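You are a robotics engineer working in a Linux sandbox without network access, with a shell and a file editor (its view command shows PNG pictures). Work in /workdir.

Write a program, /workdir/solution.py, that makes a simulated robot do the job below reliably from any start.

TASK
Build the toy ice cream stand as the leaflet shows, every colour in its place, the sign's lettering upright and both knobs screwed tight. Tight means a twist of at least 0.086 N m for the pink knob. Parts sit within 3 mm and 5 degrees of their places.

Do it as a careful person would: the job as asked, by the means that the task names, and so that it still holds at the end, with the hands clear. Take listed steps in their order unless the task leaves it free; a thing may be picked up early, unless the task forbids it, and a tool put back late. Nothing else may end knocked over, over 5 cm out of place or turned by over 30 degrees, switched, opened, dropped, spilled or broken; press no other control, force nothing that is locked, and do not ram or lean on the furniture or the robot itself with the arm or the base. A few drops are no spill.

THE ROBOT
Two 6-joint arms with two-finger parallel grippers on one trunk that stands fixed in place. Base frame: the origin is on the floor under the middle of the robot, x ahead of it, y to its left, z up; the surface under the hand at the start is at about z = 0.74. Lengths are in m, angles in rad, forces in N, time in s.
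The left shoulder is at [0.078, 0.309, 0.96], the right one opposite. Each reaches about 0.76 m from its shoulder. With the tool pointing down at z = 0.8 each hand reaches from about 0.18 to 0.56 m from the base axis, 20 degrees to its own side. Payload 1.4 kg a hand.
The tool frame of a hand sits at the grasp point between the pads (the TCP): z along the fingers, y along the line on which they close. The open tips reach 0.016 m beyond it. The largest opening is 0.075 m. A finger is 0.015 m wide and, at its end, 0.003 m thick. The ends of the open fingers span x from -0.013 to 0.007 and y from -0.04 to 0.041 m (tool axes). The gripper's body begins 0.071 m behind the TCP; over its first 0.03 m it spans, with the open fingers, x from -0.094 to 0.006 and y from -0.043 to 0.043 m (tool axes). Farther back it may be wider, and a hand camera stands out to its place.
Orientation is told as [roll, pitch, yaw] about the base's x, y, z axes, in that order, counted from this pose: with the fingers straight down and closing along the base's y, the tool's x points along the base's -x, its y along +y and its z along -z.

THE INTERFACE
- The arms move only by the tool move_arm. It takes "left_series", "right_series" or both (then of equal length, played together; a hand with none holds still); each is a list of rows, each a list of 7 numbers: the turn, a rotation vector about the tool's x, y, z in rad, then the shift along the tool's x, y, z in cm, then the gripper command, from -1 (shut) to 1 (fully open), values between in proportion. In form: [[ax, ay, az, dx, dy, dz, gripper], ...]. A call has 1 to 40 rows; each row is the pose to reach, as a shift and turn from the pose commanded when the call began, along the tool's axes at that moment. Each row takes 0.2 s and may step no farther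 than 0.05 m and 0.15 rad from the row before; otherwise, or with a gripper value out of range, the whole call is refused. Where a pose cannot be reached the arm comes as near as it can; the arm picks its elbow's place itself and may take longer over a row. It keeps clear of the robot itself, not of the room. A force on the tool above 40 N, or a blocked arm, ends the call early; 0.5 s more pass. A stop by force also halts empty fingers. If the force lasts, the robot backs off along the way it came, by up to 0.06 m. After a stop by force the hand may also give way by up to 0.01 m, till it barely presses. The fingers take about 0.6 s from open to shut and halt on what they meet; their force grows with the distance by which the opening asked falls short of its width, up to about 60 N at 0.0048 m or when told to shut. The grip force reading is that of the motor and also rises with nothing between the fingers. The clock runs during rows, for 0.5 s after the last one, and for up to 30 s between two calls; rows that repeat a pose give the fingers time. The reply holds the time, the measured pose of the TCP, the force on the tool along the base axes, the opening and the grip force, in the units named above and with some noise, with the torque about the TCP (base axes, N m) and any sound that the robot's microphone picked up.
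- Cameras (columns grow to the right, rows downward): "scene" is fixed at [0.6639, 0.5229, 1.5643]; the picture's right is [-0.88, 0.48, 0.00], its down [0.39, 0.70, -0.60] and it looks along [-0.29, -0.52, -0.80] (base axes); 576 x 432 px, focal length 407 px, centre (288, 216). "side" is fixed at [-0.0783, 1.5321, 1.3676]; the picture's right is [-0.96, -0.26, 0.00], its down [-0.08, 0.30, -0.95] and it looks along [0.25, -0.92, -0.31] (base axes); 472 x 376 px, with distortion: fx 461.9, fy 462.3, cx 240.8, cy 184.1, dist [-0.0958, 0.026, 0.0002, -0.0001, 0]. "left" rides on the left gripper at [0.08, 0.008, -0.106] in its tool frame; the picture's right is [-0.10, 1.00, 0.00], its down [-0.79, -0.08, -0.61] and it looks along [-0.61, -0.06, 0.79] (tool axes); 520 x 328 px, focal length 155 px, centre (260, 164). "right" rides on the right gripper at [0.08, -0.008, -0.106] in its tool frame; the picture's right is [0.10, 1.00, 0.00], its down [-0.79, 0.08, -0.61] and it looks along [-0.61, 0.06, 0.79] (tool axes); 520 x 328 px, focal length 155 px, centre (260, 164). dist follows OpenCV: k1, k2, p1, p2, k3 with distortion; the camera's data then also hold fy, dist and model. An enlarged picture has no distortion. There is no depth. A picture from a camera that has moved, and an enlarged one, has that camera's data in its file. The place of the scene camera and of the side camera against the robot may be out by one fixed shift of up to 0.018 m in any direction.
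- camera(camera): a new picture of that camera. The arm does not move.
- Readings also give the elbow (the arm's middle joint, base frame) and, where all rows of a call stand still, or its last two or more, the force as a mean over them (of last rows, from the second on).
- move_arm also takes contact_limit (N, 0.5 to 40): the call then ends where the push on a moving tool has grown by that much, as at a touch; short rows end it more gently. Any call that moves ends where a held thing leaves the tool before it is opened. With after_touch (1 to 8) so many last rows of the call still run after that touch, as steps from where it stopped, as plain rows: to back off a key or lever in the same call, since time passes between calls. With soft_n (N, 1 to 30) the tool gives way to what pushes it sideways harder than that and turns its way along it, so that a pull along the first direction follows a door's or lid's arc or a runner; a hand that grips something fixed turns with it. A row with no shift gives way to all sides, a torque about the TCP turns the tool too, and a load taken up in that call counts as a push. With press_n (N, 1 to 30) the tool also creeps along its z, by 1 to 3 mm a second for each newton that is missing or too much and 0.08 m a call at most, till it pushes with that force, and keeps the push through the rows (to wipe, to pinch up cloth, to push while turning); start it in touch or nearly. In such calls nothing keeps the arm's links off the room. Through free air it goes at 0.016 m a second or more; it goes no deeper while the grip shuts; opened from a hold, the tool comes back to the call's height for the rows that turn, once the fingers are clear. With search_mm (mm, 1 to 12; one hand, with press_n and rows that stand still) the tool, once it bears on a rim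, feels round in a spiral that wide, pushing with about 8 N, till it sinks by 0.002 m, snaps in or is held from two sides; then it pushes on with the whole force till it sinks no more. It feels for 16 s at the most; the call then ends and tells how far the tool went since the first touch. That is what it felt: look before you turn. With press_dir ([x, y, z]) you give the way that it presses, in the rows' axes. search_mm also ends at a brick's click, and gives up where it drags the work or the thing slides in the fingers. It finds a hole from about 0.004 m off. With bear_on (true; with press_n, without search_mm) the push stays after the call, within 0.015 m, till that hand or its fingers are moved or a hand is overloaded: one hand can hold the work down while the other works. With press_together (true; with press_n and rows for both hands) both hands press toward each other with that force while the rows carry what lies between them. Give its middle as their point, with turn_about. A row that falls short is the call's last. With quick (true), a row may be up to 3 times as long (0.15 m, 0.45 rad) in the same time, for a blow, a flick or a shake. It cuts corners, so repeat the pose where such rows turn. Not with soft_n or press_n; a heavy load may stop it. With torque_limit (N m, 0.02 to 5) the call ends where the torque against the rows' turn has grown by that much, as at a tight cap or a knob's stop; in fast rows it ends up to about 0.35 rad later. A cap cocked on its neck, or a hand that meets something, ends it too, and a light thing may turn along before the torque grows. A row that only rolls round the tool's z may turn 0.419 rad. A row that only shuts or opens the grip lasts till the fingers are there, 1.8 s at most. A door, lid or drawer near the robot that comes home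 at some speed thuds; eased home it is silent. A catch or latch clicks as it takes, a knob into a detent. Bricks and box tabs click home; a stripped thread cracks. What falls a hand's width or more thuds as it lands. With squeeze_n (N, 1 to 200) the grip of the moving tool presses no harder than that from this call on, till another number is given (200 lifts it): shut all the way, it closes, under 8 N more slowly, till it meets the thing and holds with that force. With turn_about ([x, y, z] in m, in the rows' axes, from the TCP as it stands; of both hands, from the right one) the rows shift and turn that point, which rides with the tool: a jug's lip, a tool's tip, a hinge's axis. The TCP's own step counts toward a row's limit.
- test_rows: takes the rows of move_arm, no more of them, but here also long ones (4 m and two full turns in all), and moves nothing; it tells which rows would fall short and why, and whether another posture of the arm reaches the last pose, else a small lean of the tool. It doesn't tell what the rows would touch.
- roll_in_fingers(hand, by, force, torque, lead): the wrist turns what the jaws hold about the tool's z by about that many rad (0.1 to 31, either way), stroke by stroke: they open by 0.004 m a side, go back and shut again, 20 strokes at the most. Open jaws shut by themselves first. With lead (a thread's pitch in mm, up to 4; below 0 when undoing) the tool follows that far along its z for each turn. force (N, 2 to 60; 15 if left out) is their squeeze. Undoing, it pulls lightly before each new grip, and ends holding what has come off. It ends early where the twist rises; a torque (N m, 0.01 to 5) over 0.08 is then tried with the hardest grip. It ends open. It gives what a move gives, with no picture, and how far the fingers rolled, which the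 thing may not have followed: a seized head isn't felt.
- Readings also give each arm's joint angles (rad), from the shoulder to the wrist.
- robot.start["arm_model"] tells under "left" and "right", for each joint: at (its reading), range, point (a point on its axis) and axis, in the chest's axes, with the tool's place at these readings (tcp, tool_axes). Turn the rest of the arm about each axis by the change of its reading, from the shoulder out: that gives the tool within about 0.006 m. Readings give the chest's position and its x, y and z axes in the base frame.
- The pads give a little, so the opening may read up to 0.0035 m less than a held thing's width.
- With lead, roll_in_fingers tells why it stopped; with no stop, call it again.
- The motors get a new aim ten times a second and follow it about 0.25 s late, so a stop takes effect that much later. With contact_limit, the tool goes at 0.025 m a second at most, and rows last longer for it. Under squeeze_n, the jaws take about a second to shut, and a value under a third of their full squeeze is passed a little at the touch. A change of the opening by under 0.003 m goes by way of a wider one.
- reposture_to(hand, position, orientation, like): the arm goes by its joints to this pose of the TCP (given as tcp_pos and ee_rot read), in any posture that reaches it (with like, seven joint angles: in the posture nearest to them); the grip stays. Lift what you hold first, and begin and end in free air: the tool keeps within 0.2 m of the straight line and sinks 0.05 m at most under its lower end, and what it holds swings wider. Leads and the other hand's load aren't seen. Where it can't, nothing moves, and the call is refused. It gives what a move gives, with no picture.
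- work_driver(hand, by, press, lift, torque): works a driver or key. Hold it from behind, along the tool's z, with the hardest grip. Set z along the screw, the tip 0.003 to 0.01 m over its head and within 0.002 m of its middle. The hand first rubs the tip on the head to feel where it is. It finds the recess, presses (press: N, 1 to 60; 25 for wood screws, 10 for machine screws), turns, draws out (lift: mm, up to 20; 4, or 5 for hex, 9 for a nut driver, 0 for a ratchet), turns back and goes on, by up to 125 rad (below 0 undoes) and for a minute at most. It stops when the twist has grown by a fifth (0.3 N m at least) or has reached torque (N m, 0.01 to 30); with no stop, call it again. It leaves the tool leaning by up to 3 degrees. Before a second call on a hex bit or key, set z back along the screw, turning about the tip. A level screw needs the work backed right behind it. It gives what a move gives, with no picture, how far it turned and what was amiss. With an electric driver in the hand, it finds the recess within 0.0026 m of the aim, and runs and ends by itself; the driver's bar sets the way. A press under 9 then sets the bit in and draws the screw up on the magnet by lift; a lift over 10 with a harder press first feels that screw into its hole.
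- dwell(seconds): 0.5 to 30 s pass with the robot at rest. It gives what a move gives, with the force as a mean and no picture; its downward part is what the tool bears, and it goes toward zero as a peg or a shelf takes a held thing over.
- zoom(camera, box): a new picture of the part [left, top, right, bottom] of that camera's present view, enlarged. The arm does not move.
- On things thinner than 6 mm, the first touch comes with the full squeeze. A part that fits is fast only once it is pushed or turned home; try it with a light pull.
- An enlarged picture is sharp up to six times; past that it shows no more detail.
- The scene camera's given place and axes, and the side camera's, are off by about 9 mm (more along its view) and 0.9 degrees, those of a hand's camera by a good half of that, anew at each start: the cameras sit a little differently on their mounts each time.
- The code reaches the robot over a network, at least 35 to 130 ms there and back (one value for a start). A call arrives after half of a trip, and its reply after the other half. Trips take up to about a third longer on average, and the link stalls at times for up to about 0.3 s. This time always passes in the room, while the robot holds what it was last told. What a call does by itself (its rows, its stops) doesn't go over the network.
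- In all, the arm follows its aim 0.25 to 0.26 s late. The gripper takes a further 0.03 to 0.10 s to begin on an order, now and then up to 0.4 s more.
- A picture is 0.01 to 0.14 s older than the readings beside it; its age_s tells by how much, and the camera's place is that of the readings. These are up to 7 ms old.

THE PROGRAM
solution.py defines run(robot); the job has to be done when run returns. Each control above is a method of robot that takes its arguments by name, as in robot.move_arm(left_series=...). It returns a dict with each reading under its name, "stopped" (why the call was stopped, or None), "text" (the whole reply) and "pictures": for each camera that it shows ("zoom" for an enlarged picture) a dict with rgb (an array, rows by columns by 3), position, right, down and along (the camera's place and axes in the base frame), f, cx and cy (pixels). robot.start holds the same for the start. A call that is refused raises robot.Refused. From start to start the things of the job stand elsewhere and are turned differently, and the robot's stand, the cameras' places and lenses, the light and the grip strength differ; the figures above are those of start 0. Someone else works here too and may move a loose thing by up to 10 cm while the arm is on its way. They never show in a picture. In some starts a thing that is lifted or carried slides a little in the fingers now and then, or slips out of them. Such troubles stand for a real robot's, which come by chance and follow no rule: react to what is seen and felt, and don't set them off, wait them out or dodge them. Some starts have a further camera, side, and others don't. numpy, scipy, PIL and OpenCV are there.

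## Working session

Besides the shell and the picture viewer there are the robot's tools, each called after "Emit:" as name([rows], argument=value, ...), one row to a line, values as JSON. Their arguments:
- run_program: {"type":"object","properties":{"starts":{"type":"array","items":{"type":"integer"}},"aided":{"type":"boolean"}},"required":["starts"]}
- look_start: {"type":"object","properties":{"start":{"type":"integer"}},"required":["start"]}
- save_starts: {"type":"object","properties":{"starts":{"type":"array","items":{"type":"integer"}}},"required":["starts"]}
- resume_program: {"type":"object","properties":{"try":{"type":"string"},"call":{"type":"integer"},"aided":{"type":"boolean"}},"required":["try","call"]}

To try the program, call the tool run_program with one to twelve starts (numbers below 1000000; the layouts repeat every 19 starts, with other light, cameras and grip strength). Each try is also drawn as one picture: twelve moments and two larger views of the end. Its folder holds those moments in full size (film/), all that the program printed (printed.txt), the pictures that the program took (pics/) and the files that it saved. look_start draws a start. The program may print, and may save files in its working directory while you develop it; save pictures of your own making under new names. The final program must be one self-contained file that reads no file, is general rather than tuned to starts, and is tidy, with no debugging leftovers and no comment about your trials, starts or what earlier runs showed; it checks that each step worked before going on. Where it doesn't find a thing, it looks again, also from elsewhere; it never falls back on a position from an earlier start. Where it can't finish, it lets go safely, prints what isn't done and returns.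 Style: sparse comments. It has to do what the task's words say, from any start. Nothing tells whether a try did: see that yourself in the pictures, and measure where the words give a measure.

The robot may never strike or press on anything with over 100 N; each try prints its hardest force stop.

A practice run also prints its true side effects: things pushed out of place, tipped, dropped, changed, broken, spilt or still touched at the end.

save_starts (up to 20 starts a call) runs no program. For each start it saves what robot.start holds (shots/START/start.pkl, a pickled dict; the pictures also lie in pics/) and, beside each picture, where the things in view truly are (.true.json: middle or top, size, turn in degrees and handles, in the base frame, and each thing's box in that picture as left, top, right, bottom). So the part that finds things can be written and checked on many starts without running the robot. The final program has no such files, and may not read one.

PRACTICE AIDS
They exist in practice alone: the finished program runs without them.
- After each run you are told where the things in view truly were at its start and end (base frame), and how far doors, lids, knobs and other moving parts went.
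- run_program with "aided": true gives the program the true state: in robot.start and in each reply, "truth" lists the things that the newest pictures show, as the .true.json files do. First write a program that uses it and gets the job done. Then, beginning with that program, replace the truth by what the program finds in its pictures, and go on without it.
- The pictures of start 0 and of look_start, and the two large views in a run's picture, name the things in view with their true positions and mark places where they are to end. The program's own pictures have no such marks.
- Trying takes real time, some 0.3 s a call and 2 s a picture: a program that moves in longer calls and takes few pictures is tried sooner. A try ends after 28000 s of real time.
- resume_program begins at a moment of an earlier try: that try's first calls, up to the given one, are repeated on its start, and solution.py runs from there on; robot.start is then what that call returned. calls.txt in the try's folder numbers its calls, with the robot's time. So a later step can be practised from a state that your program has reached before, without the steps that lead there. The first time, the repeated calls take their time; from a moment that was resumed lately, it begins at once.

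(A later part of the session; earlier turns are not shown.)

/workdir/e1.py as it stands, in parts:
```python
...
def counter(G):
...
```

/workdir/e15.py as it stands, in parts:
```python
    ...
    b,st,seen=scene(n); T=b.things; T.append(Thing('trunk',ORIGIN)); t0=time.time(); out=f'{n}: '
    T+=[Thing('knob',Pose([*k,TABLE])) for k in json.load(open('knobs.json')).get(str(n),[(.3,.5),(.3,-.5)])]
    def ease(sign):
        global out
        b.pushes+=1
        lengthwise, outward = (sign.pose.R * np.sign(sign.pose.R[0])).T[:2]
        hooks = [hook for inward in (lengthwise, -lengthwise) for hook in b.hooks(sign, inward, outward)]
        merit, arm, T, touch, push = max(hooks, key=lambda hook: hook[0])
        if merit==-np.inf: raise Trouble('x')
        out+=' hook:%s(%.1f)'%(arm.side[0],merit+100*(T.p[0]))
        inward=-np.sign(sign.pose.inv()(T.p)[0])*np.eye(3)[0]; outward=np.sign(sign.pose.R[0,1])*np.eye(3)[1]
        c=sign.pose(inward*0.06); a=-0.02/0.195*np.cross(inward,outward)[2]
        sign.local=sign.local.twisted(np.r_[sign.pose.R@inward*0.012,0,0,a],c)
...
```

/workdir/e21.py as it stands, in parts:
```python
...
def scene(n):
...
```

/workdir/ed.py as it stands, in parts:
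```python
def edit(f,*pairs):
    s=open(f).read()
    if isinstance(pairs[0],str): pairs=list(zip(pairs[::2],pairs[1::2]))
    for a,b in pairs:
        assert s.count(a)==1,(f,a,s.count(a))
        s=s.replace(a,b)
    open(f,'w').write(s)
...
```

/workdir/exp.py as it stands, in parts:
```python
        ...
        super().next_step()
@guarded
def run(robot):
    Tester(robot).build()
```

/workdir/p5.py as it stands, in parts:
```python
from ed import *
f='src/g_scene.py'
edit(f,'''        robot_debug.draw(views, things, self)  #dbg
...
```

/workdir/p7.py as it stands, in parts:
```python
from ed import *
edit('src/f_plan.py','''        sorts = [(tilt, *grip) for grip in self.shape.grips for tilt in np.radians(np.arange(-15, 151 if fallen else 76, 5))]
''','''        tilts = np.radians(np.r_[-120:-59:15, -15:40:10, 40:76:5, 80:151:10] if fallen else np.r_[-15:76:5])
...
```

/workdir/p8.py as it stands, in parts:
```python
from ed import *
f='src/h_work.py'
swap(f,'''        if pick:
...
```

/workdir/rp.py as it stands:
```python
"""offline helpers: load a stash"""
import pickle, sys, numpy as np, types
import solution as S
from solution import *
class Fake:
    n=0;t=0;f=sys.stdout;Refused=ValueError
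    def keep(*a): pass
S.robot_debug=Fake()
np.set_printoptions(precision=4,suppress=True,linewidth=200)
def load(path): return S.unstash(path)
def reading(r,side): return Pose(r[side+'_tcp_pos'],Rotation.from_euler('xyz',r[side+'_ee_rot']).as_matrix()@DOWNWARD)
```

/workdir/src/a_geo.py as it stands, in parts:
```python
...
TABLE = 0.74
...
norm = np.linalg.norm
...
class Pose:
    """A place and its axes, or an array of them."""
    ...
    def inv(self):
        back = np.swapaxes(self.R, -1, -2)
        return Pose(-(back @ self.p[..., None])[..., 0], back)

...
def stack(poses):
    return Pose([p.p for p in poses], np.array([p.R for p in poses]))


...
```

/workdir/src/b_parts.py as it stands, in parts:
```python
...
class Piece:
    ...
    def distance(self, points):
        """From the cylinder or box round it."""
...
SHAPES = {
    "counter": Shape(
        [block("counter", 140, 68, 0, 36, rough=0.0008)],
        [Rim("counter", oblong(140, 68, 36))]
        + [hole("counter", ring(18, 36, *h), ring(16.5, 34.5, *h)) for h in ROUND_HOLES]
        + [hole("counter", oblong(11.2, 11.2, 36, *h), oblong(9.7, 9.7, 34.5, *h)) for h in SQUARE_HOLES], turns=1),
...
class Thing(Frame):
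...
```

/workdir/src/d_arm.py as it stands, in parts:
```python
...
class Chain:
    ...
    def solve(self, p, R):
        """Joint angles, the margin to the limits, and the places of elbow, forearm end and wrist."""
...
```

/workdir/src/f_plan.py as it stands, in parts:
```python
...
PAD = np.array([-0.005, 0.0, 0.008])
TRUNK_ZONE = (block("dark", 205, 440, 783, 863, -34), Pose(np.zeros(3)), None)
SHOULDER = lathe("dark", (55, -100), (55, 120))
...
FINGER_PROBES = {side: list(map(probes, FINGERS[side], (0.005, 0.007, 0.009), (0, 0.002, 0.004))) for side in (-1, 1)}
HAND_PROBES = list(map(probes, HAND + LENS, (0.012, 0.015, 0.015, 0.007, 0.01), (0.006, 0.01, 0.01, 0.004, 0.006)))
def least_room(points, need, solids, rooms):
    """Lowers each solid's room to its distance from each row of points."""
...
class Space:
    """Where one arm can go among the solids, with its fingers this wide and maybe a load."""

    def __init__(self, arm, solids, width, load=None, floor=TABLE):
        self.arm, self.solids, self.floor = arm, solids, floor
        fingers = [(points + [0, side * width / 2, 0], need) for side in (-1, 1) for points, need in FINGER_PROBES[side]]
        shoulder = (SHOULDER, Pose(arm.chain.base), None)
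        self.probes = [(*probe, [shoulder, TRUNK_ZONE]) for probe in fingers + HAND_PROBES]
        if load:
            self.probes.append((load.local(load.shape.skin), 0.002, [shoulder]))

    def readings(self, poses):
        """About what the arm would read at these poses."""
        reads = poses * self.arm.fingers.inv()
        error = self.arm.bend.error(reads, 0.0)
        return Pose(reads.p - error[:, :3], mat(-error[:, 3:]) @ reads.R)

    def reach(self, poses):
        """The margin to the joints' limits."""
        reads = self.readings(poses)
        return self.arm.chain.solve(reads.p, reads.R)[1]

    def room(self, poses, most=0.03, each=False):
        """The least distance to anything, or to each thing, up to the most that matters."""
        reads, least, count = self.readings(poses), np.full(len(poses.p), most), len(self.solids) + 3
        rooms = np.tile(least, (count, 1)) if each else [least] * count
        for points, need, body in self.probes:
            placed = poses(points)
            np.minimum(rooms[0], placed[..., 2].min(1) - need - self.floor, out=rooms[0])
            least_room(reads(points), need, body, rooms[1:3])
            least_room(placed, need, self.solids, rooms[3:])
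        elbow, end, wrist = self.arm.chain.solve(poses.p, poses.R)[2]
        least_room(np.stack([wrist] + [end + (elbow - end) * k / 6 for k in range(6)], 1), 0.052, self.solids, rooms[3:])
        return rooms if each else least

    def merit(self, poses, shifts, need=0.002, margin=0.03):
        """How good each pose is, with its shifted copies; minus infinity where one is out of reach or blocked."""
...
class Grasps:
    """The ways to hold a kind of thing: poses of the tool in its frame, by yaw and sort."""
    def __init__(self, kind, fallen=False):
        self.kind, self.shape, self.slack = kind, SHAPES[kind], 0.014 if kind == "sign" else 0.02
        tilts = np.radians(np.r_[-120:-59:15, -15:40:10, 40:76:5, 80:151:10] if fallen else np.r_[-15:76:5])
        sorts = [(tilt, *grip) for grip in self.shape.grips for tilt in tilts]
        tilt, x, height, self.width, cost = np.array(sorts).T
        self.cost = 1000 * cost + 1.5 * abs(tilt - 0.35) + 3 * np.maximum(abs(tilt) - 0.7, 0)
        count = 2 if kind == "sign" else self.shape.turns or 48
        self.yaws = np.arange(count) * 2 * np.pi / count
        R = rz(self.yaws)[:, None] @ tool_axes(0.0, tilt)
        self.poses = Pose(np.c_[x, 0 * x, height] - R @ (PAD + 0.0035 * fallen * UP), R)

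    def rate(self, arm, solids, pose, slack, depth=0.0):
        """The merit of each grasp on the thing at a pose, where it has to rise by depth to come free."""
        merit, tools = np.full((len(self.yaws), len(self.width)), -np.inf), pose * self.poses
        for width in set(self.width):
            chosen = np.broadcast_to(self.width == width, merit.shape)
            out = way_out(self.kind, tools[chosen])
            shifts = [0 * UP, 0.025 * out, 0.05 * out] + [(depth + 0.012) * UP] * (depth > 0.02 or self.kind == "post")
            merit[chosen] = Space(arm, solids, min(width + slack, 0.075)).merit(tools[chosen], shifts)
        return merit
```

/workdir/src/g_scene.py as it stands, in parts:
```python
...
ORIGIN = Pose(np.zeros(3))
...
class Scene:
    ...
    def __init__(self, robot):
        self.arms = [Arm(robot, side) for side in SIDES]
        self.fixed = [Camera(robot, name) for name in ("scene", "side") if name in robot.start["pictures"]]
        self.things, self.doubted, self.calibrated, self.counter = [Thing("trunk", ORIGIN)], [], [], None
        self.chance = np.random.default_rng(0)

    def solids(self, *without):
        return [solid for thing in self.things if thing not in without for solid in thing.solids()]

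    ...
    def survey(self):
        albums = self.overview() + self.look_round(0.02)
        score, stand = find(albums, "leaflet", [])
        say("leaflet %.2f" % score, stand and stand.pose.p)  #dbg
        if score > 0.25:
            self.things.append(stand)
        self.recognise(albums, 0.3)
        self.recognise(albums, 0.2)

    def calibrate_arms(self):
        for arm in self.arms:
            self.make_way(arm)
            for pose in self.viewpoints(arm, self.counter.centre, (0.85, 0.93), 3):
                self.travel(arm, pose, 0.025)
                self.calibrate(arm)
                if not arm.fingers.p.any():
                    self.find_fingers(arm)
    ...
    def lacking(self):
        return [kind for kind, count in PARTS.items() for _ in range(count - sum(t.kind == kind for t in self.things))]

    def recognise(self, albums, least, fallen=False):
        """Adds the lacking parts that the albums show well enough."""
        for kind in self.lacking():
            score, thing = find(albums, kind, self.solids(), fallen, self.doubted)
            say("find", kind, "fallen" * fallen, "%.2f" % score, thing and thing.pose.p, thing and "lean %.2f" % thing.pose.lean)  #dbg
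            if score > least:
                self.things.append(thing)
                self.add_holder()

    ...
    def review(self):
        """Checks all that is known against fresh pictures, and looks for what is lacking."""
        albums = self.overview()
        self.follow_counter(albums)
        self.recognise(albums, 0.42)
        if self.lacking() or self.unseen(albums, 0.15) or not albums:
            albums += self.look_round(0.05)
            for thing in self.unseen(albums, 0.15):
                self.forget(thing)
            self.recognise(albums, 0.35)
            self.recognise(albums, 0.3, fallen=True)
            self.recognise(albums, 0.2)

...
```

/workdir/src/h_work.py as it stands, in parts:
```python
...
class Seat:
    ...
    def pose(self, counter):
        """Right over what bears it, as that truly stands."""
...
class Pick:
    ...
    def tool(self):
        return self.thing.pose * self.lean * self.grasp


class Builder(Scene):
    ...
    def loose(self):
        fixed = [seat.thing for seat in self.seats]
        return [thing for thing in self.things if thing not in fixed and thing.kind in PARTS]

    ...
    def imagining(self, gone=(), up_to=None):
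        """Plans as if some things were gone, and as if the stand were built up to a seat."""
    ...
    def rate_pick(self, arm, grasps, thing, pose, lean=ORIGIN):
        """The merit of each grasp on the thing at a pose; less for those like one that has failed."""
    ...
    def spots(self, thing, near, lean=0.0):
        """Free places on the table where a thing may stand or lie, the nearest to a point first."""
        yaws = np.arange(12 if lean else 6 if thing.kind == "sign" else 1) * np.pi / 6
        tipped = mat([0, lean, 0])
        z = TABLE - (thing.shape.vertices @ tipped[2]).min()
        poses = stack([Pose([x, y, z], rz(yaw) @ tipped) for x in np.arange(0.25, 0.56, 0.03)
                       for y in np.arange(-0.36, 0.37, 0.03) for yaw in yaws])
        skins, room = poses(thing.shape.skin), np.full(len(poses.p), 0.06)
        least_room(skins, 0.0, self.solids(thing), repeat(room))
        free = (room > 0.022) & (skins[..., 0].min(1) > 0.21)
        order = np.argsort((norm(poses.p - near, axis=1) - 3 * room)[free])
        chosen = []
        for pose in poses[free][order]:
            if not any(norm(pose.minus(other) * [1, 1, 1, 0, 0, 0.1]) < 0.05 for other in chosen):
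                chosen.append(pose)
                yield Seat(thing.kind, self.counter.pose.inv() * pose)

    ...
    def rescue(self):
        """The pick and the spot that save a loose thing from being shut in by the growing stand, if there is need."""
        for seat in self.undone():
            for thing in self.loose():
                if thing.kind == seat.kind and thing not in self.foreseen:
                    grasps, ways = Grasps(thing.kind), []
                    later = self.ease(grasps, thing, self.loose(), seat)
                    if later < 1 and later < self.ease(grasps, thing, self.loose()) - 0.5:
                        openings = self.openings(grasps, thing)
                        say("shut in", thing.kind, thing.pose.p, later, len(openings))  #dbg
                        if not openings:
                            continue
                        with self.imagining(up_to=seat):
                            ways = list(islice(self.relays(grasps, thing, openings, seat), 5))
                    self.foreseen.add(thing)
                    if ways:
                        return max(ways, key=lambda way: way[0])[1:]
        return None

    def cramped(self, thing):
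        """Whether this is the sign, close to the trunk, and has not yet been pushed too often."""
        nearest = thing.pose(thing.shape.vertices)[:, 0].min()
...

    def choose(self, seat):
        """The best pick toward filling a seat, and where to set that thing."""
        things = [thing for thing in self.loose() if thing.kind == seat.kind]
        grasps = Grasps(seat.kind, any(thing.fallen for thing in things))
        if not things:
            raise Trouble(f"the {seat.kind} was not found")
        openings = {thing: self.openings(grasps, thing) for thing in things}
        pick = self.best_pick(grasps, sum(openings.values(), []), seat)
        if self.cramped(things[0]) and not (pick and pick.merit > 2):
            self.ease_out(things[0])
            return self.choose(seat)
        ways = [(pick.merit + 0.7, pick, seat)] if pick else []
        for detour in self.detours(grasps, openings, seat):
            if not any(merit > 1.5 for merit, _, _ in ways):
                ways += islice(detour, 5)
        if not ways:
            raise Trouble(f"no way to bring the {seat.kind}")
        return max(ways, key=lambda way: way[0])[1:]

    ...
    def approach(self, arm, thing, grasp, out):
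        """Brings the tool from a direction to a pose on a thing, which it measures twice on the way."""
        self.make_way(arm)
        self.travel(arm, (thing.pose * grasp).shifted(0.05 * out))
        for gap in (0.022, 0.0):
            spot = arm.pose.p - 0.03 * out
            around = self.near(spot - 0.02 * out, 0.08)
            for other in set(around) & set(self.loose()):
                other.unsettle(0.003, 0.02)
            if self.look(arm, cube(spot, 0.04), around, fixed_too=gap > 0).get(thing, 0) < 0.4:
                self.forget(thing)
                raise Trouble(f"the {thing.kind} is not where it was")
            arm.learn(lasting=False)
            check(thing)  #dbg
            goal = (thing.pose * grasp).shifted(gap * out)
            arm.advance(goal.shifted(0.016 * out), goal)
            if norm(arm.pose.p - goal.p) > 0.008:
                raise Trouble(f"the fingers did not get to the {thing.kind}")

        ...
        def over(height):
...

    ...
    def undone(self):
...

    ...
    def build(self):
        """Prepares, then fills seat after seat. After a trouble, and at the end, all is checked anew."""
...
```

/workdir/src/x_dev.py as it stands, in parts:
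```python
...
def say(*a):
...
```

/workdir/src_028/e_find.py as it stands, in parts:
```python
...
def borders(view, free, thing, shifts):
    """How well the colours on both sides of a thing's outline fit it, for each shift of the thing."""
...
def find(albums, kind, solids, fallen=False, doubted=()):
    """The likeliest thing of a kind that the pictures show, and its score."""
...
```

```bash
cd /workdir && grep -n "TROUBLE" runs/030_start2021/dbg.txt | cut -c1-200; n=$(grep -n ">> move_arm" runs/030_start2021/dbg.txt | grep -i "stop\|40" | head -1 | cut -d: -f1); echo $n; sed -n "$((n-14)),$((n+4))p" runs/030_start2021/dbg.txt | cut -c1-260
```

```text
136:[196 310] TROUBLE laid down pink
270:[437 702] TROUBLE laid down purple
343:[579 924] TROUBLE laid down cherry
408:[723 1099] TROUBLE the cherry does not go in
431:[789 1176] TROUBLE the cherry does not show in the fingers
489:[919 1416] TROUBLE the cherry does not go in
534:[1021 1581] TROUBLE the cherry does not go in
579:[1127 1771] TROUBLE the cherry does not go in
624:[1234 1980] TROUBLE the cherry does not go in
670:[1341 2138] TROUBLE the cherry does not go in
717:[1443 2282] TROUBLE the cherry does not go in
763:[1549 2458] TROUBLE the cherry does not go in
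770
[1541 2440]   look cherry:0.66[44, 27, 14] counter:0.96[16, 31, 23] blue:0.95[0, 32, 26] green:0.98[110, 107, 74] yellow:0.88[0, 16, 14] brown:0.97[45, 20, 41] cone:0.35[0, 0, 0] cone:0.35[0, 0, 0] cone:0.89[0, 12, 12] swirl:0.98[37, 69, 59] pink:0.78[10, 0, 0
[1541 2440]   aim [ 0.8  0.5 22.7 -0.5 -2.  -1.5]
[1542 2447]   down [ 13.3   9.9  14.4  37.  -54.9  -3. ] [0.3 0.3 5.2]
[1547 2450]   slid 0.71 > 0.67 [ -0.1  -0.2  -0.  -11.6   2.7  -5. ]
[1547 2450]   look cherry:0.71[44, 27, 14] counter:0.95[14, 31, 22] blue:0.95[0, 32, 26] green:0.98[111, 109, 74] yellow:0.88[0, 16, 14] brown:0.97[46, 20, 41] cone:0.35[0, 0, 0] cone:0.35[0, 0, 0] cone:0.89[0, 12, 12] swirl:0.98[39, 69, 59] pink:0.78[10, 0, 0
[1547 2450]   aim [ -0.1   1.4  23.4 -10.1  -7.4   0.1]
[1548 2456]   down [ 12.7   7.9  14.4  39.1 -53.2   3.3] [ 0.2 -0.4  4.6]
[1549 2458] TROUBLE the cherry does not go in
[1550 2459] travel right 0.009 [array([ 0.272, -0.07 ,  0.872]), array([ 0.278, -0.078,  0.846]), array([ 0.304, -0.036,  0.783])]
[1555 2496]   look cherry:0.78[32, 22, 30, 21] counter:0.98[40, 130, 72, 77] yellow:0.80[0, 0, 11, 0] brown:0.96[0, 0, 74, 0] cone:0.86[0, 0, 20, 6] cone:0.89[0, 24, 0, 0] cone:0.81[0, 22, 0, 0] pink:0.93[0, 0, 56, 4] hand [-0.2  0.3 -0.   0.9 -0.2  1.8]
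[1559 2503]   look cherry:0.77[46, 31, 22] counter:0.93[12, 76, 76] yellow:0.80[0, 11, 0] brown:0.95[0, 73, 0] cone:0.83[0, 20, 6] cone:0.35[0, 0, 0] cone:0.35[0, 0, 0] pink:0.94[0, 57, 5] hand [ 0.319  -0.8643 -0.1524  0.1027  0.2738 -0.0799]
[1559 2503]   aim [ 0.4 -0.1  7.6 -7.6 11.  -6.6]
[1560 2508]   down [ 1.   0.5  1.6 -2.  -4.1 -0.6] [-2.3 -3.4 12.6]
[1560 2508]   home [ 1.   0.5  1.6 -2.  -4.1 -0.6] [-2.3 -3.4 12.6]
[1561 2509]    >> move_arm stops so far: 1, the hardest at 40 N | stopped in row 2 (right hand): the force on the tool passed its limit at 40 N (the readings are from after the stop); the commanded pose is now the measured one
[1561 2509] real 6134 s cpu 1768 {'move_arm': 2506, 'zoom': 1207}
```

```bash
cd /workdir && for r in runs/030_start2015 runs/030_start2016 runs/030_start2019 runs/030_start2021 runs/030_start2024 runs/030_start2030; do echo $r; grep " find " $r/dbg.txt | awk '{ if ($5=="fallen") printf "%s*%s ", substr($4,1,3), $6; else printf "%s:%s ", substr($4,1,3), $5 }'; echo; done; cat knobs.json
```

```text
runs/030_start2015
sig:0.62 pos:0.65 pos:0.55 blu:0.79 pur:0.77 gre:0.74 pin:0.72 yel:0.79 bro:0.66 che:0.67 tof:0.81 kno:0.70 kno:0.52 con:0.67 con:0.69 con:0.68 swi:0.75 pos:0.53 
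runs/030_start2016
sig:0.43 pos:0.57 pos:0.53 blu:0.59 pur:0.57 gre:0.59 pin:0.62 yel:0.69 bro:0.62 che:0.57 tof:0.57 kno:0.55 kno:0.53 con:0.62 con:0.56 con:0.61 swi:0.61 con:0.59 swi:0.26 swi:0.36 swi:0.20 swi*0.15 swi:0.20 swi:0.26 swi:0.20 swi*0.17 swi:0.20 swi:0.25 swi:0.20 swi*0.14 swi:0.20 swi:0.25 swi:0.20 swi*0.20 swi:0.20 swi:0.25 swi:0.20 swi*0.21 swi:0.20 swi:0.26 swi:0.20 swi*0.25 swi:0.20 swi:0.26 swi:0.20 swi*0.16 swi:0.20 swi:0.26 swi:0.20 swi*0.29 swi:0.20 swi:0.26 swi:0.20 swi*0.17 swi:0.20 
runs/030_start2019
sig:0.36 pos:0.56 pos:0.62 blu:0.70 pur:0.63 gre:0.64 pin:0.69 yel:0.64 bro:0.64 che:0.65 tof:0.74 kno:0.57 kno:0.60 con:0.60 con:0.61 con:0.61 swi:0.65 
runs/030_start2021
sig:0.56 pos:0.60 pos:0.62 blu:0.78 pur:0.73 gre:0.77 pin:0.63 yel:0.79 bro:0.61 che:0.60 tof:0.70 kno:0.68 kno:0.67 con:0.68 con:0.61 con:0.67 swi:0.74 pin:0.23 pin:0.21 pin*0.67 pur:0.25 pur:0.25 pur*0.71 che:0.36 che:0.49 
runs/030_start2024
sig:0.53 pos:0.47 pos:0.52 blu:0.69 pur:0.61 gre:0.62 pin:0.65 yel:0.64 bro:0.52 che:0.59 tof:0.67 kno:0.56 kno:0.54 con:0.53 con:0.54 con:0.47 swi:0.53 
runs/030_start2030
sig:0.40 pos:0.55 pos:0.54 blu:0.69 pur:0.71 gre:0.61 pin:0.45 yel:0.67 bro:0.61 che:0.67 tof:0.32 kno:0.59 kno:0.62 con:0.67 con:0.65 con:0.65 swi:0.74 pos:0.06 pos:0.07 pos*0.21 pos:0.07 pos:0.07 pos:0.06 pos*0.19 pos:0.06 pos:0.06 pos:0.06 pos*0.17 pos:0.06 pos:0.07 pos:0.08 pos*0.22 pos:0.08 pos:0.06 pos:0.06 pos*0.28 pos:0.06 pos:0.00 pos:0.04 pos*0.01 pos:0.04 pos:0.08 pos:0.02 pos*0.04 pos:0.02 pos:0.00 pos:0.06 pos*0.01 pos:0.06 pos:0.00 pos:0.04 pos*0.01 pos:0.04 
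{"0": [[0.5267, 0.368], [0.4671, 0.226]], "13": [[0.4413, 0.4275], [0.3283, 0.2531]], "15": [[0.427, 0.1708], [0.3284, 0.3473]], "17": [[0.3795, 0.1113], [0.4852, 0.191]], "4": [[0.2788, 0.1043], [0.5027, 0.2292]], "9": [[0.5725, 0.2263], [0.6075, -0.0776]], "12": [[0.5987, -0.0105], [0.5788, 0.0921]]}
```

```bash
cd /workdir && cp -r src src_030 && cat > p1.py <<'EOF'
from ed import *
edit('src/g_scene.py',
"""        self.recognise(albums, 0.3)
        self.recognise(albums, 0.2)

    def calibrate_arms""",
"""        self.recognise(albums, 0.3)
        self.recognise(albums, 0.2)
        self.mark_table()

    def mark_table(self):
        \"\"\"Only the area between the things as they first stand is sure to be table.\"\"\"
        corners = np.vstack([thing.pose(thing.shape.vertices) for thing in self.things if thing.kind != "trunk"])
        self.borders = ConvexHull(corners[:, :2]).equations

    def calibrate_arms""",
"""        self.chance = np.random.default_rng(0)
""", """        self.borders, self.chance = None, np.random.default_rng(0)
""",
"""        \"\"\"Adds the lacking parts that the albums show well enough.\"\"\"
        for kind in self.lacking():
            score, thing = find(albums, kind, self.solids(), fallen, self.doubted)
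            say("find", kind, "fallen" * fallen, "%.2f" % score, thing and thing.pose.p, thing and "lean %.2f" % thing.pose.lean)  #dbg
""",
"""        \"\"\"Adds the lacking parts that the albums show well enough, standing or, if need be, fallen over.\"\"\"
        for kind in self.lacking():
            score, thing = find(albums, kind, self.solids(), False, self.doubted)
            say("find", kind, "%.2f" % score, thing and thing.pose.p, thing and "lean %.2f" % thing.pose.lean)  #dbg
            if fallen and score < 0.55:
                rival, lying = find(albums, kind, self.solids(), True, self.doubted)
                say("find", kind, "fallen %.2f" % rival, lying and lying.pose.p, lying and "lean %.2f" % lying.pose.lean)  #dbg
                if rival > 1.15 * score:
                    score, thing = rival, lying
""",
"""        self.recognise(albums, 0.42)
""", """        self.recognise(albums, 0.52)
""",
"""            self.recognise(albums, 0.35)
            self.recognise(albums, 0.3, fallen=True)
""", """            self.recognise(albums, 0.3, fallen=True)
""")
edit('src/h_work.py',
"""        free = (room > 0.022) & (skins[..., 0].min(1) > 0.21)
""",
"""        overhang = (skins[..., :2] @ self.borders[:, :2].T + self.borders[:, 2]).max((1, 2))
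        free = (room > 0.022) & (skins[..., 0].min(1) > 0.21) & (overhang < 0.02)
""",
"""        for seat in self.undone():
            for thing in self.loose():
                if thing.kind == seat.kind and thing not in self.foreseen:
                    grasps, ways = Grasps(thing.kind), []
                    later = self.ease(grasps, thing, self.loose(), seat)
                    if later < 1 and later < self.ease(grasps, thing, self.loose()) - 0.5:
""",
"""        gone = []
        for seat in self.undone():
            things = [thing for thing in self.loose() if thing.kind == seat.kind]
            gone += things
            for thing in things:
                if thing not in self.foreseen:
                    grasps, ways = Grasps(thing.kind), []
                    later = self.ease(grasps, thing, gone, seat)
                    say("later", thing.kind, "%.1f" % later)  #dbg
                    if later < 1.2 and later < self.ease(grasps, thing, gone) - 0.5:
""",
"""            if norm(arm.pose.p - goal.p) > 0.008:
""", """            if norm(arm.pose.p - goal.p) > 0.008 + gap / 3:
""")
edit('e15.py', """    def ease(sign):""", """    b.mark_table()
    def ease(sign):""", "[(.3,.5),(.3,-.5)]", "[(.5,.45),(.5,-.45)]")
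open('exp.py','w').write('@guarded\ndef run(robot):\n    Builder(robot).build()\n')
EOF
PYTHONPATH=. python3 p1.py && bash build.sh src/[a-w]_*.py src/x_dev.py exp.py && cat lg.py | head -30
export OMP_NUM_THREADS=1; (timeout 550 python3 e15.py 16 9 > o1.txt 2>&1 &  timeout 550 python3 e15.py 12 1 > o2.txt 2>&1; wait); cat o1.txt o2.txt
```

```text
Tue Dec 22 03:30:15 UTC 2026
import glob,pickle,sys,time,json
for f in sorted(glob.glob('/workdir/src/[a-w]_*.py')): exec(compile(open(f).read(),f,'exec'))
np.set_printoptions(precision=4,suppress=True,linewidth=200)
D=np.radians
def getlog(r):
    log,vs=pickle.load(open(glob.glob(f'runs/{r}*/log.pkl')[0],'rb'))
    for d in vs:
        d['v']=View(dict(rgb=cv2.imdecode(d['rgb'],1),f=d['f'],cx=d['c'][0]+.5,cy=d['c'][1]+.5),Frame(Pose(d['p'],d['R'])))
    return log,vs
def u8(i): return np.uint8(np.clip(i,0,255))
def sheet(ims,out='v/a.png',cols=4,sc=1,names=None):
    ims=[cv2.resize(u8(i),None,fx=sc,fy=sc,interpolation=cv2.INTER_AREA) for i in ims]
    h=max(i.shape[0] for i in ims);w=max(i.shape[1] for i in ims);cols=min(cols,len(ims))
    M=np.zeros((-(-len(ims)//cols)*h,cols*w,3),np.uint8)
    for k,i in enumerate(ims):
        i=i.copy()
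        if names: cv2.putText(i,str(names[k]),(3,14),0,0.5,(255,255,0),1)
        M[k//cols*h:k//cols*h+i.shape[0],k%cols*w:k%cols*w+i.shape[1]]=i
    cv2.imwrite(out,M[:,:,::-1])
def dots(im,u,c=(0,255,0),r=.8):
    for p in u: cv2.circle(im,tuple(np.int32(np.clip(p,-3000,3000)*16)),int(r*16),c,-1,16,4)
    return im
def overlay(v,things,solids=(),k=1,crop=None,r=.8):
    im=u8(cv2.resize(v.rgb,None,fx=k,fy=k,interpolation=cv2.INTER_CUBIC)); us=[]
    for t in things:
        o=Outline(v,t,solids); dots(im,(o.pixels+.5)*k-.5,r=r); us.append(o.pixels)
    if crop:
        u=np.vstack(us)
        if len(u):
            c=((u.min(0)+u.max(0))/2*k).astype(int); x,y=np.clip(c-crop//2,0,np.maximum(np.array(im.shape[1::-1])-crop,0)); im=im[y:y+crop,x:x+crop]
16:  con:l20(4.8) con:r20(4.8) con:l40(4.0) pin:r20(4.2) yel:l20(4.2) blu:r20(4.2) bro:r25(4.0) gre:l20(4.2) pur:l20(4.2) swi:l25(2.4) che:l50(0.8) tof:r20(4.7) pos:r55(2.7) pos:r35(3.6) sig:r50(2.5) kno:l30(3.4) turn:l40/127 kno:r30(3.4) turn:r40/127 151s
9:  kno:r30>RELAY[0.4  0.15](2.5) con:l20(4.8) con:l20(4.8) con:l30(4.5) pin:r20(4.2) yel:l25(4.0) blu:r20(4.2) bro:r20(4.2) gre:l20(4.2) pur:l25(4.0) swi:l15(2.6) che:r15(3.1) tof:r20(3.7) pos:r35(4.2) pos:r30(4.4) sig:l40(3.4) kno:l30(3.4) turn:l30/127 kno:r25(3.6) turn:r25/135 159s
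12:  con:l20(4.8) con:l25(4.6) con:r45(3.8) pin:r20(4.2) yel:l35(3.6) pos:r30>RELAY[ 0.34 -0.3 ](3.8) blu:r40(3.2) bro:r20(4.2) gre:r20(4.2) pur:r35(3.6) swi:l20(2.5) che:r15(3.1) tof:r20(4.7) pos:r30(4.4) pos:r30(4.4) sig:r50L0.15(1.0) kno:l40(3.1) turn:l45/105 kno:l40>RELAY[0.55 0.09](2.0) kno:r40(2.8) turn:r40/135 151s
1:  con:l20(4.8) con:l20(4.8) con:r45(3.8) pin:r20(4.2) yel:l20(4.2) blu:r20(4.2) bro:r20(4.2) gre:l20(4.2) pur:l30(3.8) swi:r30(1.9) che:r15(3.1) tof:r20(4.7) pos:r40(3.8) pos:r30(4.4) sig:r40(2.7) kno:l30(3.4) turn:l40/120 kno:r30(3.4) turn:r35/135 124s
```

```bash
cd /workdir && cat > e44.py <<'EOF'
from e21 import *
import lg
for n in map(int,sys.argv[1:]):
    b,st,seen=scene(n); T=b.things; T.append(Thing('trunk',ORIGIN)); t0=time.time(); out=f'{n}: '
    T+=[Thing('knob',Pose([*k,TABLE])) for k in json.load(open('knobs.json')).get(str(n),[])]
    gone=[]; done=set()
    for seat in b.seats:
        things=[t for t in b.loose() if t.kind==seat.kind]; gone+=things
        for t in things:
            if t in done or t.kind=='sign' or t.pose.p[0]<0.42: continue
            done.add(t); g=Grasps(t.kind); later=b.ease(g,t,gone,seat)
            if later<2.2: out+=' %s(%.2f,%.2f): later %.1f noghost %.1f now %.1f alone %.1f;'%(t.kind,*t.pose.p[:2],later,b.ease(g,t,gone),b.ease(g,t,[]),b.ease(g,t,b.loose(),seat))
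    print(out,'%.0fs'%(time.time()-t0),flush=True)
EOF
export OMP_NUM_THREADS=1; (timeout 550 python3 e44.py 16 0 1 2 3 4 5 6 7 8 > o1.txt 2>&1 &  timeout 550 python3 e44.py 12 9 10 11 13 14 15 17 18 > o2.txt 2>&1; wait); cat o1.txt o2.txt
```

```text
16:  swirl(0.63,0.27): later 1.7 noghost 1.7 now 1.7 alone 1.7; cherry(0.65,-0.03): later 1.2 noghost 1.2 now -inf alone 1.2; post(0.60,-0.12): later 2.1 noghost 2.2 now 2.2 alone 2.1; 16s
0:  swirl(0.48,0.13): later 2.1 noghost 2.1 now 2.1 alone 2.1; post(0.49,-0.14): later 2.2 noghost 2.2 now 2.2 alone 2.2; 21s
1:  swirl(0.59,-0.02): later 1.7 noghost 1.7 now 1.7 alone 1.7; 17s
2:  swirl(0.50,0.12): later 2.1 noghost 2.1 now 2.1 alone 2.1; cherry(0.60,-0.23): later 2.1 noghost 2.1 now 2.1 alone 2.1; post(0.49,-0.27): later 2.2 noghost 2.2 now 2.2 alone 2.2; post(0.49,-0.33): later 2.2 noghost 2.2 now 2.2 alone 2.2; 25s
3:  swirl(0.60,0.27): later 1.8 noghost 1.8 now 1.8 alone 1.8; cherry(0.60,-0.10): later 2.0 noghost 2.0 now 2.0 alone 2.0; 14s
4:  swirl(0.48,0.31): later 2.1 noghost 2.1 now 2.1 alone 2.1; 14s
5:  green(0.65,0.11): later 2.2 noghost 2.2 now 2.1 alone 2.2; swirl(0.67,-0.08): later 1.6 noghost 1.6 now 1.6 alone 1.6; 11s
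6:  swirl(0.62,-0.04): later 1.7 noghost 1.7 now 1.7 alone 1.7; 12s
7:  swirl(0.57,0.09): later 1.7 noghost 1.7 now 1.7 alone 1.7; 14s
8:  yellow(0.58,-0.02): later 2.2 noghost 2.2 now 2.2 alone 2.2; blue(0.60,-0.10): later 2.2 noghost 2.2 now 2.2 alone 2.2; swirl(0.42,0.14): later 2.1 noghost 2.1 now 2.1 alone 2.1; 18s
12:  yellow(0.66,0.25): later 2.2 noghost 2.2 now 2.2 alone 2.2; blue(0.69,-0.33): later -inf noghost -inf now -inf alone 2.1; swirl(0.47,0.28): later 2.1 noghost 2.1 now 2.1 alone 2.1; knob(0.60,-0.01): later 1.7 noghost 1.8 now 1.8 alone 1.7; knob(0.58,0.09): later 1.9 noghost 1.9 now 1.9 alone 1.9; 30s
9:  swirl(0.52,0.28): later 2.1 noghost 2.1 now 2.1 alone 2.1; post(0.57,-0.20): later 2.2 noghost 2.2 now 2.2 alone 2.2; knob(0.57,0.23): later 2.2 noghost 2.2 now 2.0 alone 2.2; knob(0.61,-0.08): later -inf noghost 1.8 now 1.8 alone -inf; 21s
10:  swirl(0.46,0.30): later 2.1 noghost 2.1 now 2.1 alone 2.1; 17s
11:  blue(0.60,-0.30): later 2.1 noghost 2.1 now 2.1 alone 2.2; 13s
13:  swirl(0.52,0.16): later 2.1 noghost 2.1 now 2.1 alone 2.1; post(0.46,-0.14): later 2.2 noghost 2.2 now 2.2 alone 2.2; 16s
14:  yellow(0.66,0.23): later 2.2 noghost 2.2 now 2.2 alone 2.2; blue(0.62,-0.41): later 2.2 noghost 2.2 now 2.2 alone 2.2; swirl(0.49,0.25): later 2.1 noghost 2.1 now 2.1 alone 2.1; cherry(0.61,-0.16): later 2.0 noghost 2.0 now 2.0 alone 2.0; 21s
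15:  swirl(0.47,0.24): later 2.1 noghost 2.1 now 2.1 alone 2.1; 16s
17:  post(0.53,-0.22): later 2.2 noghost 2.2 now 2.2 alone 2.2; 14s
18:  post(0.49,-0.27): later 2.2 noghost 2.2 now 2.2 alone 2.2; post(0.48,-0.32): later 2.2 noghost 2.2 now 2.2 alone 2.2; 15s
```

```bash
cd /workdir && grep -n "choose\|STASH\|shut in" runs/030_start2030/dbg.txt | cut -c1-160 | sed -n 1,40p; cat > e45.py <<'EOF'
from rp import *
b=load('runs/030_start2030/m11.pkl')
print([(t.kind,t.pose.p.round(3)) for t in b.loose()], b.counter.pose.p)
t=[t for t in b.loose() if t.kind=='cherry'][0]; g=Grasps('cherry')
stand=[s.thing for s in b.seats if s.thing]; posts=[x for x in b.loose() if x.kind=='post']
for arm in b.arms:
  for name,gone in (('all',[]),('nostand',stand),('noposts',posts),('nop0',posts[:1]),('nop1',posts[1:]),('nocounter',stand+[b.counter])):
    with b.imagining(gone):
        m=b.rate_pick(arm,g,t,t.pose)
    k=np.unravel_index(m.argmax(),m.shape)
    print(arm.side,name,m.max().round(2),np.isfinite(m).sum(),np.degrees(np.pi-g.poses[k].lean).round(),np.degrees(g.yaws[k[0]]).round())
  sp=Space(arm,b.solids(),0.048); tools=t.pose*g.poses; al=np.full(tools.p.shape[:2],True); T=tools[al]
  re=sp.reach(T); ok=re>0; ro=sp.room(T[ok],0.012)
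  for r,o,x in sorted(zip(re[ok],ro,np.flatnonzero(ok)),key=lambda v:-min(v[0]/10,v[1]))[:6]: print('   reach %.3f room %.4f tilt %.0f yaw %.0f h %.0f'%(r,o,np.degrees(np.pi-T[x].lean),np.degrees(g.yaws[x//len(g.width)]),1000*(t.pose.inv()(T[x](PAD)))[2]), arm.chain.solve(sp.readings(T[x:x+1]).p,sp.readings(T[x:x+1]).R)[0], sp.room(T[x:x+1],0.012,True).argmin())
  print(arm.chain.range.T)
EOF
OMP_NUM_THREADS=1 python3 e45.py
```

```text
81:[112 115] STASH m01 call 112
83:[112 115] choose cone right 4.8 tilt 20 grip [ 0.  0. 50.] lean 0.00  [0.4 0.1 0.8]
97:[137 176] STASH m02 call 137
98:[137 176] choose cone left 4.8 tilt 20 grip [ 0.  0. 50.] lean 0.00  [0.4 0.  0.8]
113:[159 222] STASH m03 call 159
114:[159 222] choose cone left 3.9 tilt 40 grip [ 0.  0. 50.] lean 0.00  [ 0.4 -0.1  0.8]
128:[183 256] STASH m04 call 183
129:[183 256] choose pink right 4.2 tilt 20 grip [ 0.  0. 21.] lean 0.00  [0.4 0.1 0.8]
144:[208 295] STASH m05 call 208
145:[208 295] choose yellow left 4.2 tilt 20 grip [ 0.  0. 21.] lean 0.00  [0.4 0.  0.8]
160:[230 344] STASH m06 call 230
161:[230 344] choose blue right 4.2 tilt 20 grip [ 0.  0. 21.] lean 0.00  [ 0.4 -0.1  0.8]
176:[256 397] STASH m07 call 256
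177:[256 397] choose brown right 4.0 tilt 25 grip [ 0.  0. 21.] lean 0.00  [0.4 0.1 0.8]
191:[280 440] STASH m08 call 280
192:[280 440] choose green left 4.2 tilt 20 grip [ 0.  0. 21.] lean 0.00  [0.4 0.  0.8]
207:[302 509] STASH m09 call 302
208:[302 509] choose purple left 4.1 tilt 20 grip [ 0.  0. 21.] lean 0.00  [ 0.4 -0.1  0.8]
222:[323 567] STASH m10 call 323
223:[323 567] choose swirl left 2.4 tilt 25 grip [ 0.  0. 17.] lean 0.00  [0.4 0.1 0.9]
237:[344 603] STASH m11 call 344
238:[344 603] choose post right 3.8 tilt 40 grip [  0.   0. 140.] lean 0.00 RELAY [ 0.4 -0.2  0.7]
255:[374 644] STASH m12 call 374
256:[374 644] choose post right 4.4 tilt 30 grip [  0.   0. 140.] lean 0.00 RELAY [ 0.2 -0.1  0.7]
308:[481 716] STASH m13 call 481
309:[481 716] choose cherry right 1.0 tilt 45 grip [ 0.  0. 19.] lean 0.00  [0.4 0.  0.9]
323:[506 787] STASH m14 call 506
324:[506 787] choose toffee right 4.7 tilt 20 grip [ 0.  0. 22.] lean 0.00  [ 0.4 -0.1  0.9]
361:[590 841] STASH m15 call 590
362:[590 841] choose toffee right 4.7 tilt 20 grip [ 0.  0. 22.] lean 0.00  [ 0.4 -0.1  0.9]
376:[615 916] STASH m16 call 615
377:[615 916] choose post right 2.9 tilt 55 grip [  0.   0. 140.] lean 0.00  [0.5 0.1 0.8]
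391:[640 958] STASH m17 call 640
426:[718 1000] STASH m18 call 718
460:[797 1063] STASH m19 call 797
495:[874 1126] STASH m20 call 874
529:[950 1187] STASH m21 call 950
563:[1028 1247] STASH m22 call 1028
597:[1105 1308] STASH m23 call 1105
631:[1184 1368] STASH m24 call 1184Traceback (most recent call last):
  File "/workdir/e45.py", line 2, in <module>
    b=load('runs/030_start2030/m11.pkl')
  File "/workdir/rp.py", line 10, in load
    def load(path): return S.unstash(path)
                           ~~~~~~~~~^^^^^^
  File "/workdir/solution.py", line 2117, in unstash
    b = U(open(path, 'rb')).load(); robot_debug.scene = b; return b
  File "/workdir/solution.py", line 2116, in persistent_load
    def persistent_load(s, i): return robot_debug if i == 'robot' else robot_debug.Refused if i == 'refused' else globals()[i[4:]] if i[0] == 'c' else SHAPES[i[6:]]
                                                                                                                  ~~~~~~~~~^^^^^^^
KeyError: 'Tester'
```

```bash
cd /workdir && sed -i 's/^S.robot_debug=Fake()/S.robot_debug=Fake(); S.Tester=S.Builder/' rp.py && OMP_NUM_THREADS=1 python3 e45.py
```

```text
[('sign', array([0.347, 0.013, 0.74 ])), ('post', array([ 0.599, -0.115,  0.744])), ('post', array([ 0.584, -0.169,  0.744])), ('cherry', array([ 0.655, -0.027,  0.74 ])), ('toffee', array([ 0.311, -0.216,  0.74 ])), ('knob', array([0.608, 0.203, 0.74 ])), ('knob', array([0.57 , 0.134, 0.74 ]))] [0.4584 0.0098 0.74  ]
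left all -inf 0 15.0 0.0
left nostand -inf 0 15.0 0.0
left noposts -inf 0 15.0 0.0
left nop0 -inf 0 15.0 0.0
left nop1 -inf 0 15.0 0.0
left nocounter 1.57 12 50.0 330.0
   reach 0.055 room 0.0020 tilt 50 yaw 307 h 19 [[ 0.4412  1.4338  0.5555  0.3201  1.207  -0.3473]] 34
   reach 0.054 room 0.0009 tilt 50 yaw 307 h 16 [[ 0.4413  1.4403  0.5541  0.3148  1.2071 -0.3472]] 34
   reach 0.052 room 0.0005 tilt 50 yaw 307 h 13 [[ 0.4414  1.4471  0.5522  0.3099  1.2071 -0.3472]] 0
   reach 0.306 room -0.0030 tilt 55 yaw 307 h 19 [[ 0.4321  1.3415  0.806   0.0744  1.1754 -0.3203]] 0
   reach 0.141 room -0.0032 tilt 55 yaw 300 h 19 [[ 0.4094  1.4159  0.641   0.2124  1.0547 -0.4284]] 34
   reach 0.193 room -0.0056 tilt 50 yaw 315 h 16 [[ 0.4634  1.3763  0.6927  0.2081  1.3225 -0.24  ]] 4
[[-2.5831 -1.5359  0.0349 -1.5359  0.0349 -2.0595]
 [ 3.0194  2.0595  3.0543  1.5009  3.1067  2.0595]]
right all -inf 0 15.0 0.0
right nostand -inf 0 15.0 0.0
right noposts 1.09 4 45.0 52.0
right nop0 0.01 2 40.0 45.0
right nop1 -inf 0 15.0 0.0
right nocounter 1.82 22 45.0 15.0
   reach 0.143 room -0.0007 tilt 40 yaw 7 h 19 [[0.4694 1.3401 0.6433 0.4365 1.7599 0.2779]] 4
   reach 0.216 room -0.0007 tilt 40 yaw 15 h 19 [[0.4521 1.3064 0.7161 0.3765 1.6664 0.1604]] 4
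   reach 0.145 room -0.0037 tilt 40 yaw 7 h 16 [[0.4694 1.3455 0.6446 0.4299 1.76   0.2779]] 4
   reach 0.217 room -0.0037 tilt 40 yaw 15 h 16 [[0.4522 1.3119 0.7171 0.37   1.6665 0.1604]] 4
   reach 0.247 room -0.0037 tilt 40 yaw 22 h 19 [[0.4344 1.292  0.7474 0.3496 1.5712 0.0452]] 8
   reach 0.248 room -0.0043 tilt 40 yaw 22 h 16 [[0.4344 1.2976 0.7483 0.3432 1.5713 0.0452]] 8
[[-2.5831 -1.5359  0.0349 -1.5359  0.0349 -2.0595]
 [ 3.0194  2.0595  3.0543  1.5009  3.1067  2.0595]]
```

```bash
cd /workdir && cat > p2.py <<'EOF'
from ed import *
edit('src/f_plan.py',
'''    """Where one arm can go among the solids, with its fingers this wide and maybe a load."""

    def __init__(self, arm, solids, width, load=None, floor=TABLE):
        self.arm, self.solids, self.floor = arm, solids, floor
        fingers = [(points + [0, side * width / 2, 0], need) for side in (-1, 1) for points, need in FINGER_PROBES[side]]
        shoulder = (SHOULDER, Pose(arm.chain.base), None)
        self.probes = [(*probe, [shoulder, TRUNK_ZONE]) for probe in fingers + HAND_PROBES]
''',
'''    """Where one arm can go among the solids, with its fingers this wide and maybe a load.

    In a tight place the hand's body and the forearm may pass closer to things than they otherwise do.
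    """

    def __init__(self, arm, solids, width, load=None, floor=TABLE, closer=0.0):
        self.arm, self.solids, self.floor, self.girth = arm, solids, floor, 0.052 - closer
        fingers = [(points + [0, side * width / 2, 0], need) for side in (-1, 1) for points, need in FINGER_PROBES[side]]
        hand = [(points, need - closer) for points, need in HAND_PROBES]
        shoulder = (SHOULDER, Pose(arm.chain.base), None)
        self.probes = [(*probe, [shoulder, TRUNK_ZONE]) for probe in fingers + hand]
''',
'''        least_room(np.stack([wrist] + [end + (elbow - end) * k / 6 for k in range(6)], 1), 0.052, self.solids, rooms[3:])
''','''        forearm = np.stack([wrist] + [end + (elbow - end) * k / 6 for k in range(6)], 1)
        least_room(forearm, self.girth, self.solids, rooms[3:])
''',
'''        self.kind, self.shape, self.slack = kind, SHAPES[kind], 0.014 if kind == "sign" else 0.02
''','''        self.kind, self.shape, self.slack, self.closer = kind, SHAPES[kind], 0.014 if kind == "sign" else 0.02, 0.0
''',
'''            merit[chosen] = Space(arm, solids, min(width + slack, 0.075)).merit(tools[chosen], shifts)
''','''            space = Space(arm, solids, min(width + slack, 0.075), closer=self.closer)
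            merit[chosen] = space.merit(tools[chosen], shifts)
''')
edit('src/h_work.py',
'''        openings = {thing: self.openings(grasps, thing) for thing in things}
''','''        for grasps.closer in (0.0, 0.004):
            openings = {thing: self.openings(grasps, thing) for thing in things}
            if any(openings.values()) or self.cramped(things[0]):
                break
''')
EOF
PYTHONPATH=. python3 p2.py && bash build.sh src/[a-w]_*.py src/x_dev.py exp.py && cat > e46.py <<'EOF'
from rp import *
b=load('runs/030_start2030/m11.pkl'); b.mark_table()
seat=b.undone()[0]; print(seat.kind)
pick,t=b.choose(seat); print(pick.thing.kind,pick.arm.side,pick.merit,np.degrees(np.pi-pick.grasp.lean),pick.grasp(PAD),t is seat)
arm=pick.arm; sp=Space(arm,b.solids(),0.048); T=stack([pick.tool]); print(sp.reach(T),arm.chain.solve(T.p,T.R))
r=sp.room(T,0.03,True)[:,0]; names=['floor','sh','zone']+[s[2].kind for s in b.solids()]
print([(n,round(x,4)) for n,x in zip(names,r) if x<0.02])
for pts,need,_ in sp.probes: print(need, b.counter.shape.pieces[0].distance(b.counter.pose.inv()(pick.tool(pts))).min().round(4), (pick.tool(pts)[:,2].min()-TABLE).round(4))
EOF
OMP_NUM_THREADS=1 python3 e46.py
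```

```text
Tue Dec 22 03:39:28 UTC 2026
cherry
cherry right 1.214985639009224 39.99999999999998 [0.    0.    0.019] True
[0.2161] (array([[0.4538, 1.3533, 0.6279, 0.4707, 1.6919, 0.1459]]), array([0.1279]), (array([[ 0.3096, -0.1782,  1.0169]]), array([[ 0.533 , -0.0692,  0.9742]]), array([[ 0.5753, -0.0486,  0.9171]])))
[('floor', np.float64(0.0067)), ('counter', np.float64(-0.0007)), ('post', np.float64(0.0069)), ('post', np.float64(0.0129)), ('cherry', np.float64(0.01))]
0 0.1142 0.0067
0.002 0.092 0.0284
0.004 0.0862 0.0568
0 0.0979 0.0067
0.002 0.0745 0.0284
0.004 0.0679 0.0568
0.006 0.0692 0.072
0.01 0.0895 0.1083
0.01 0.1468 0.1642
0.004 0.0033 0.0393
0.006 0.0308 0.0669
```

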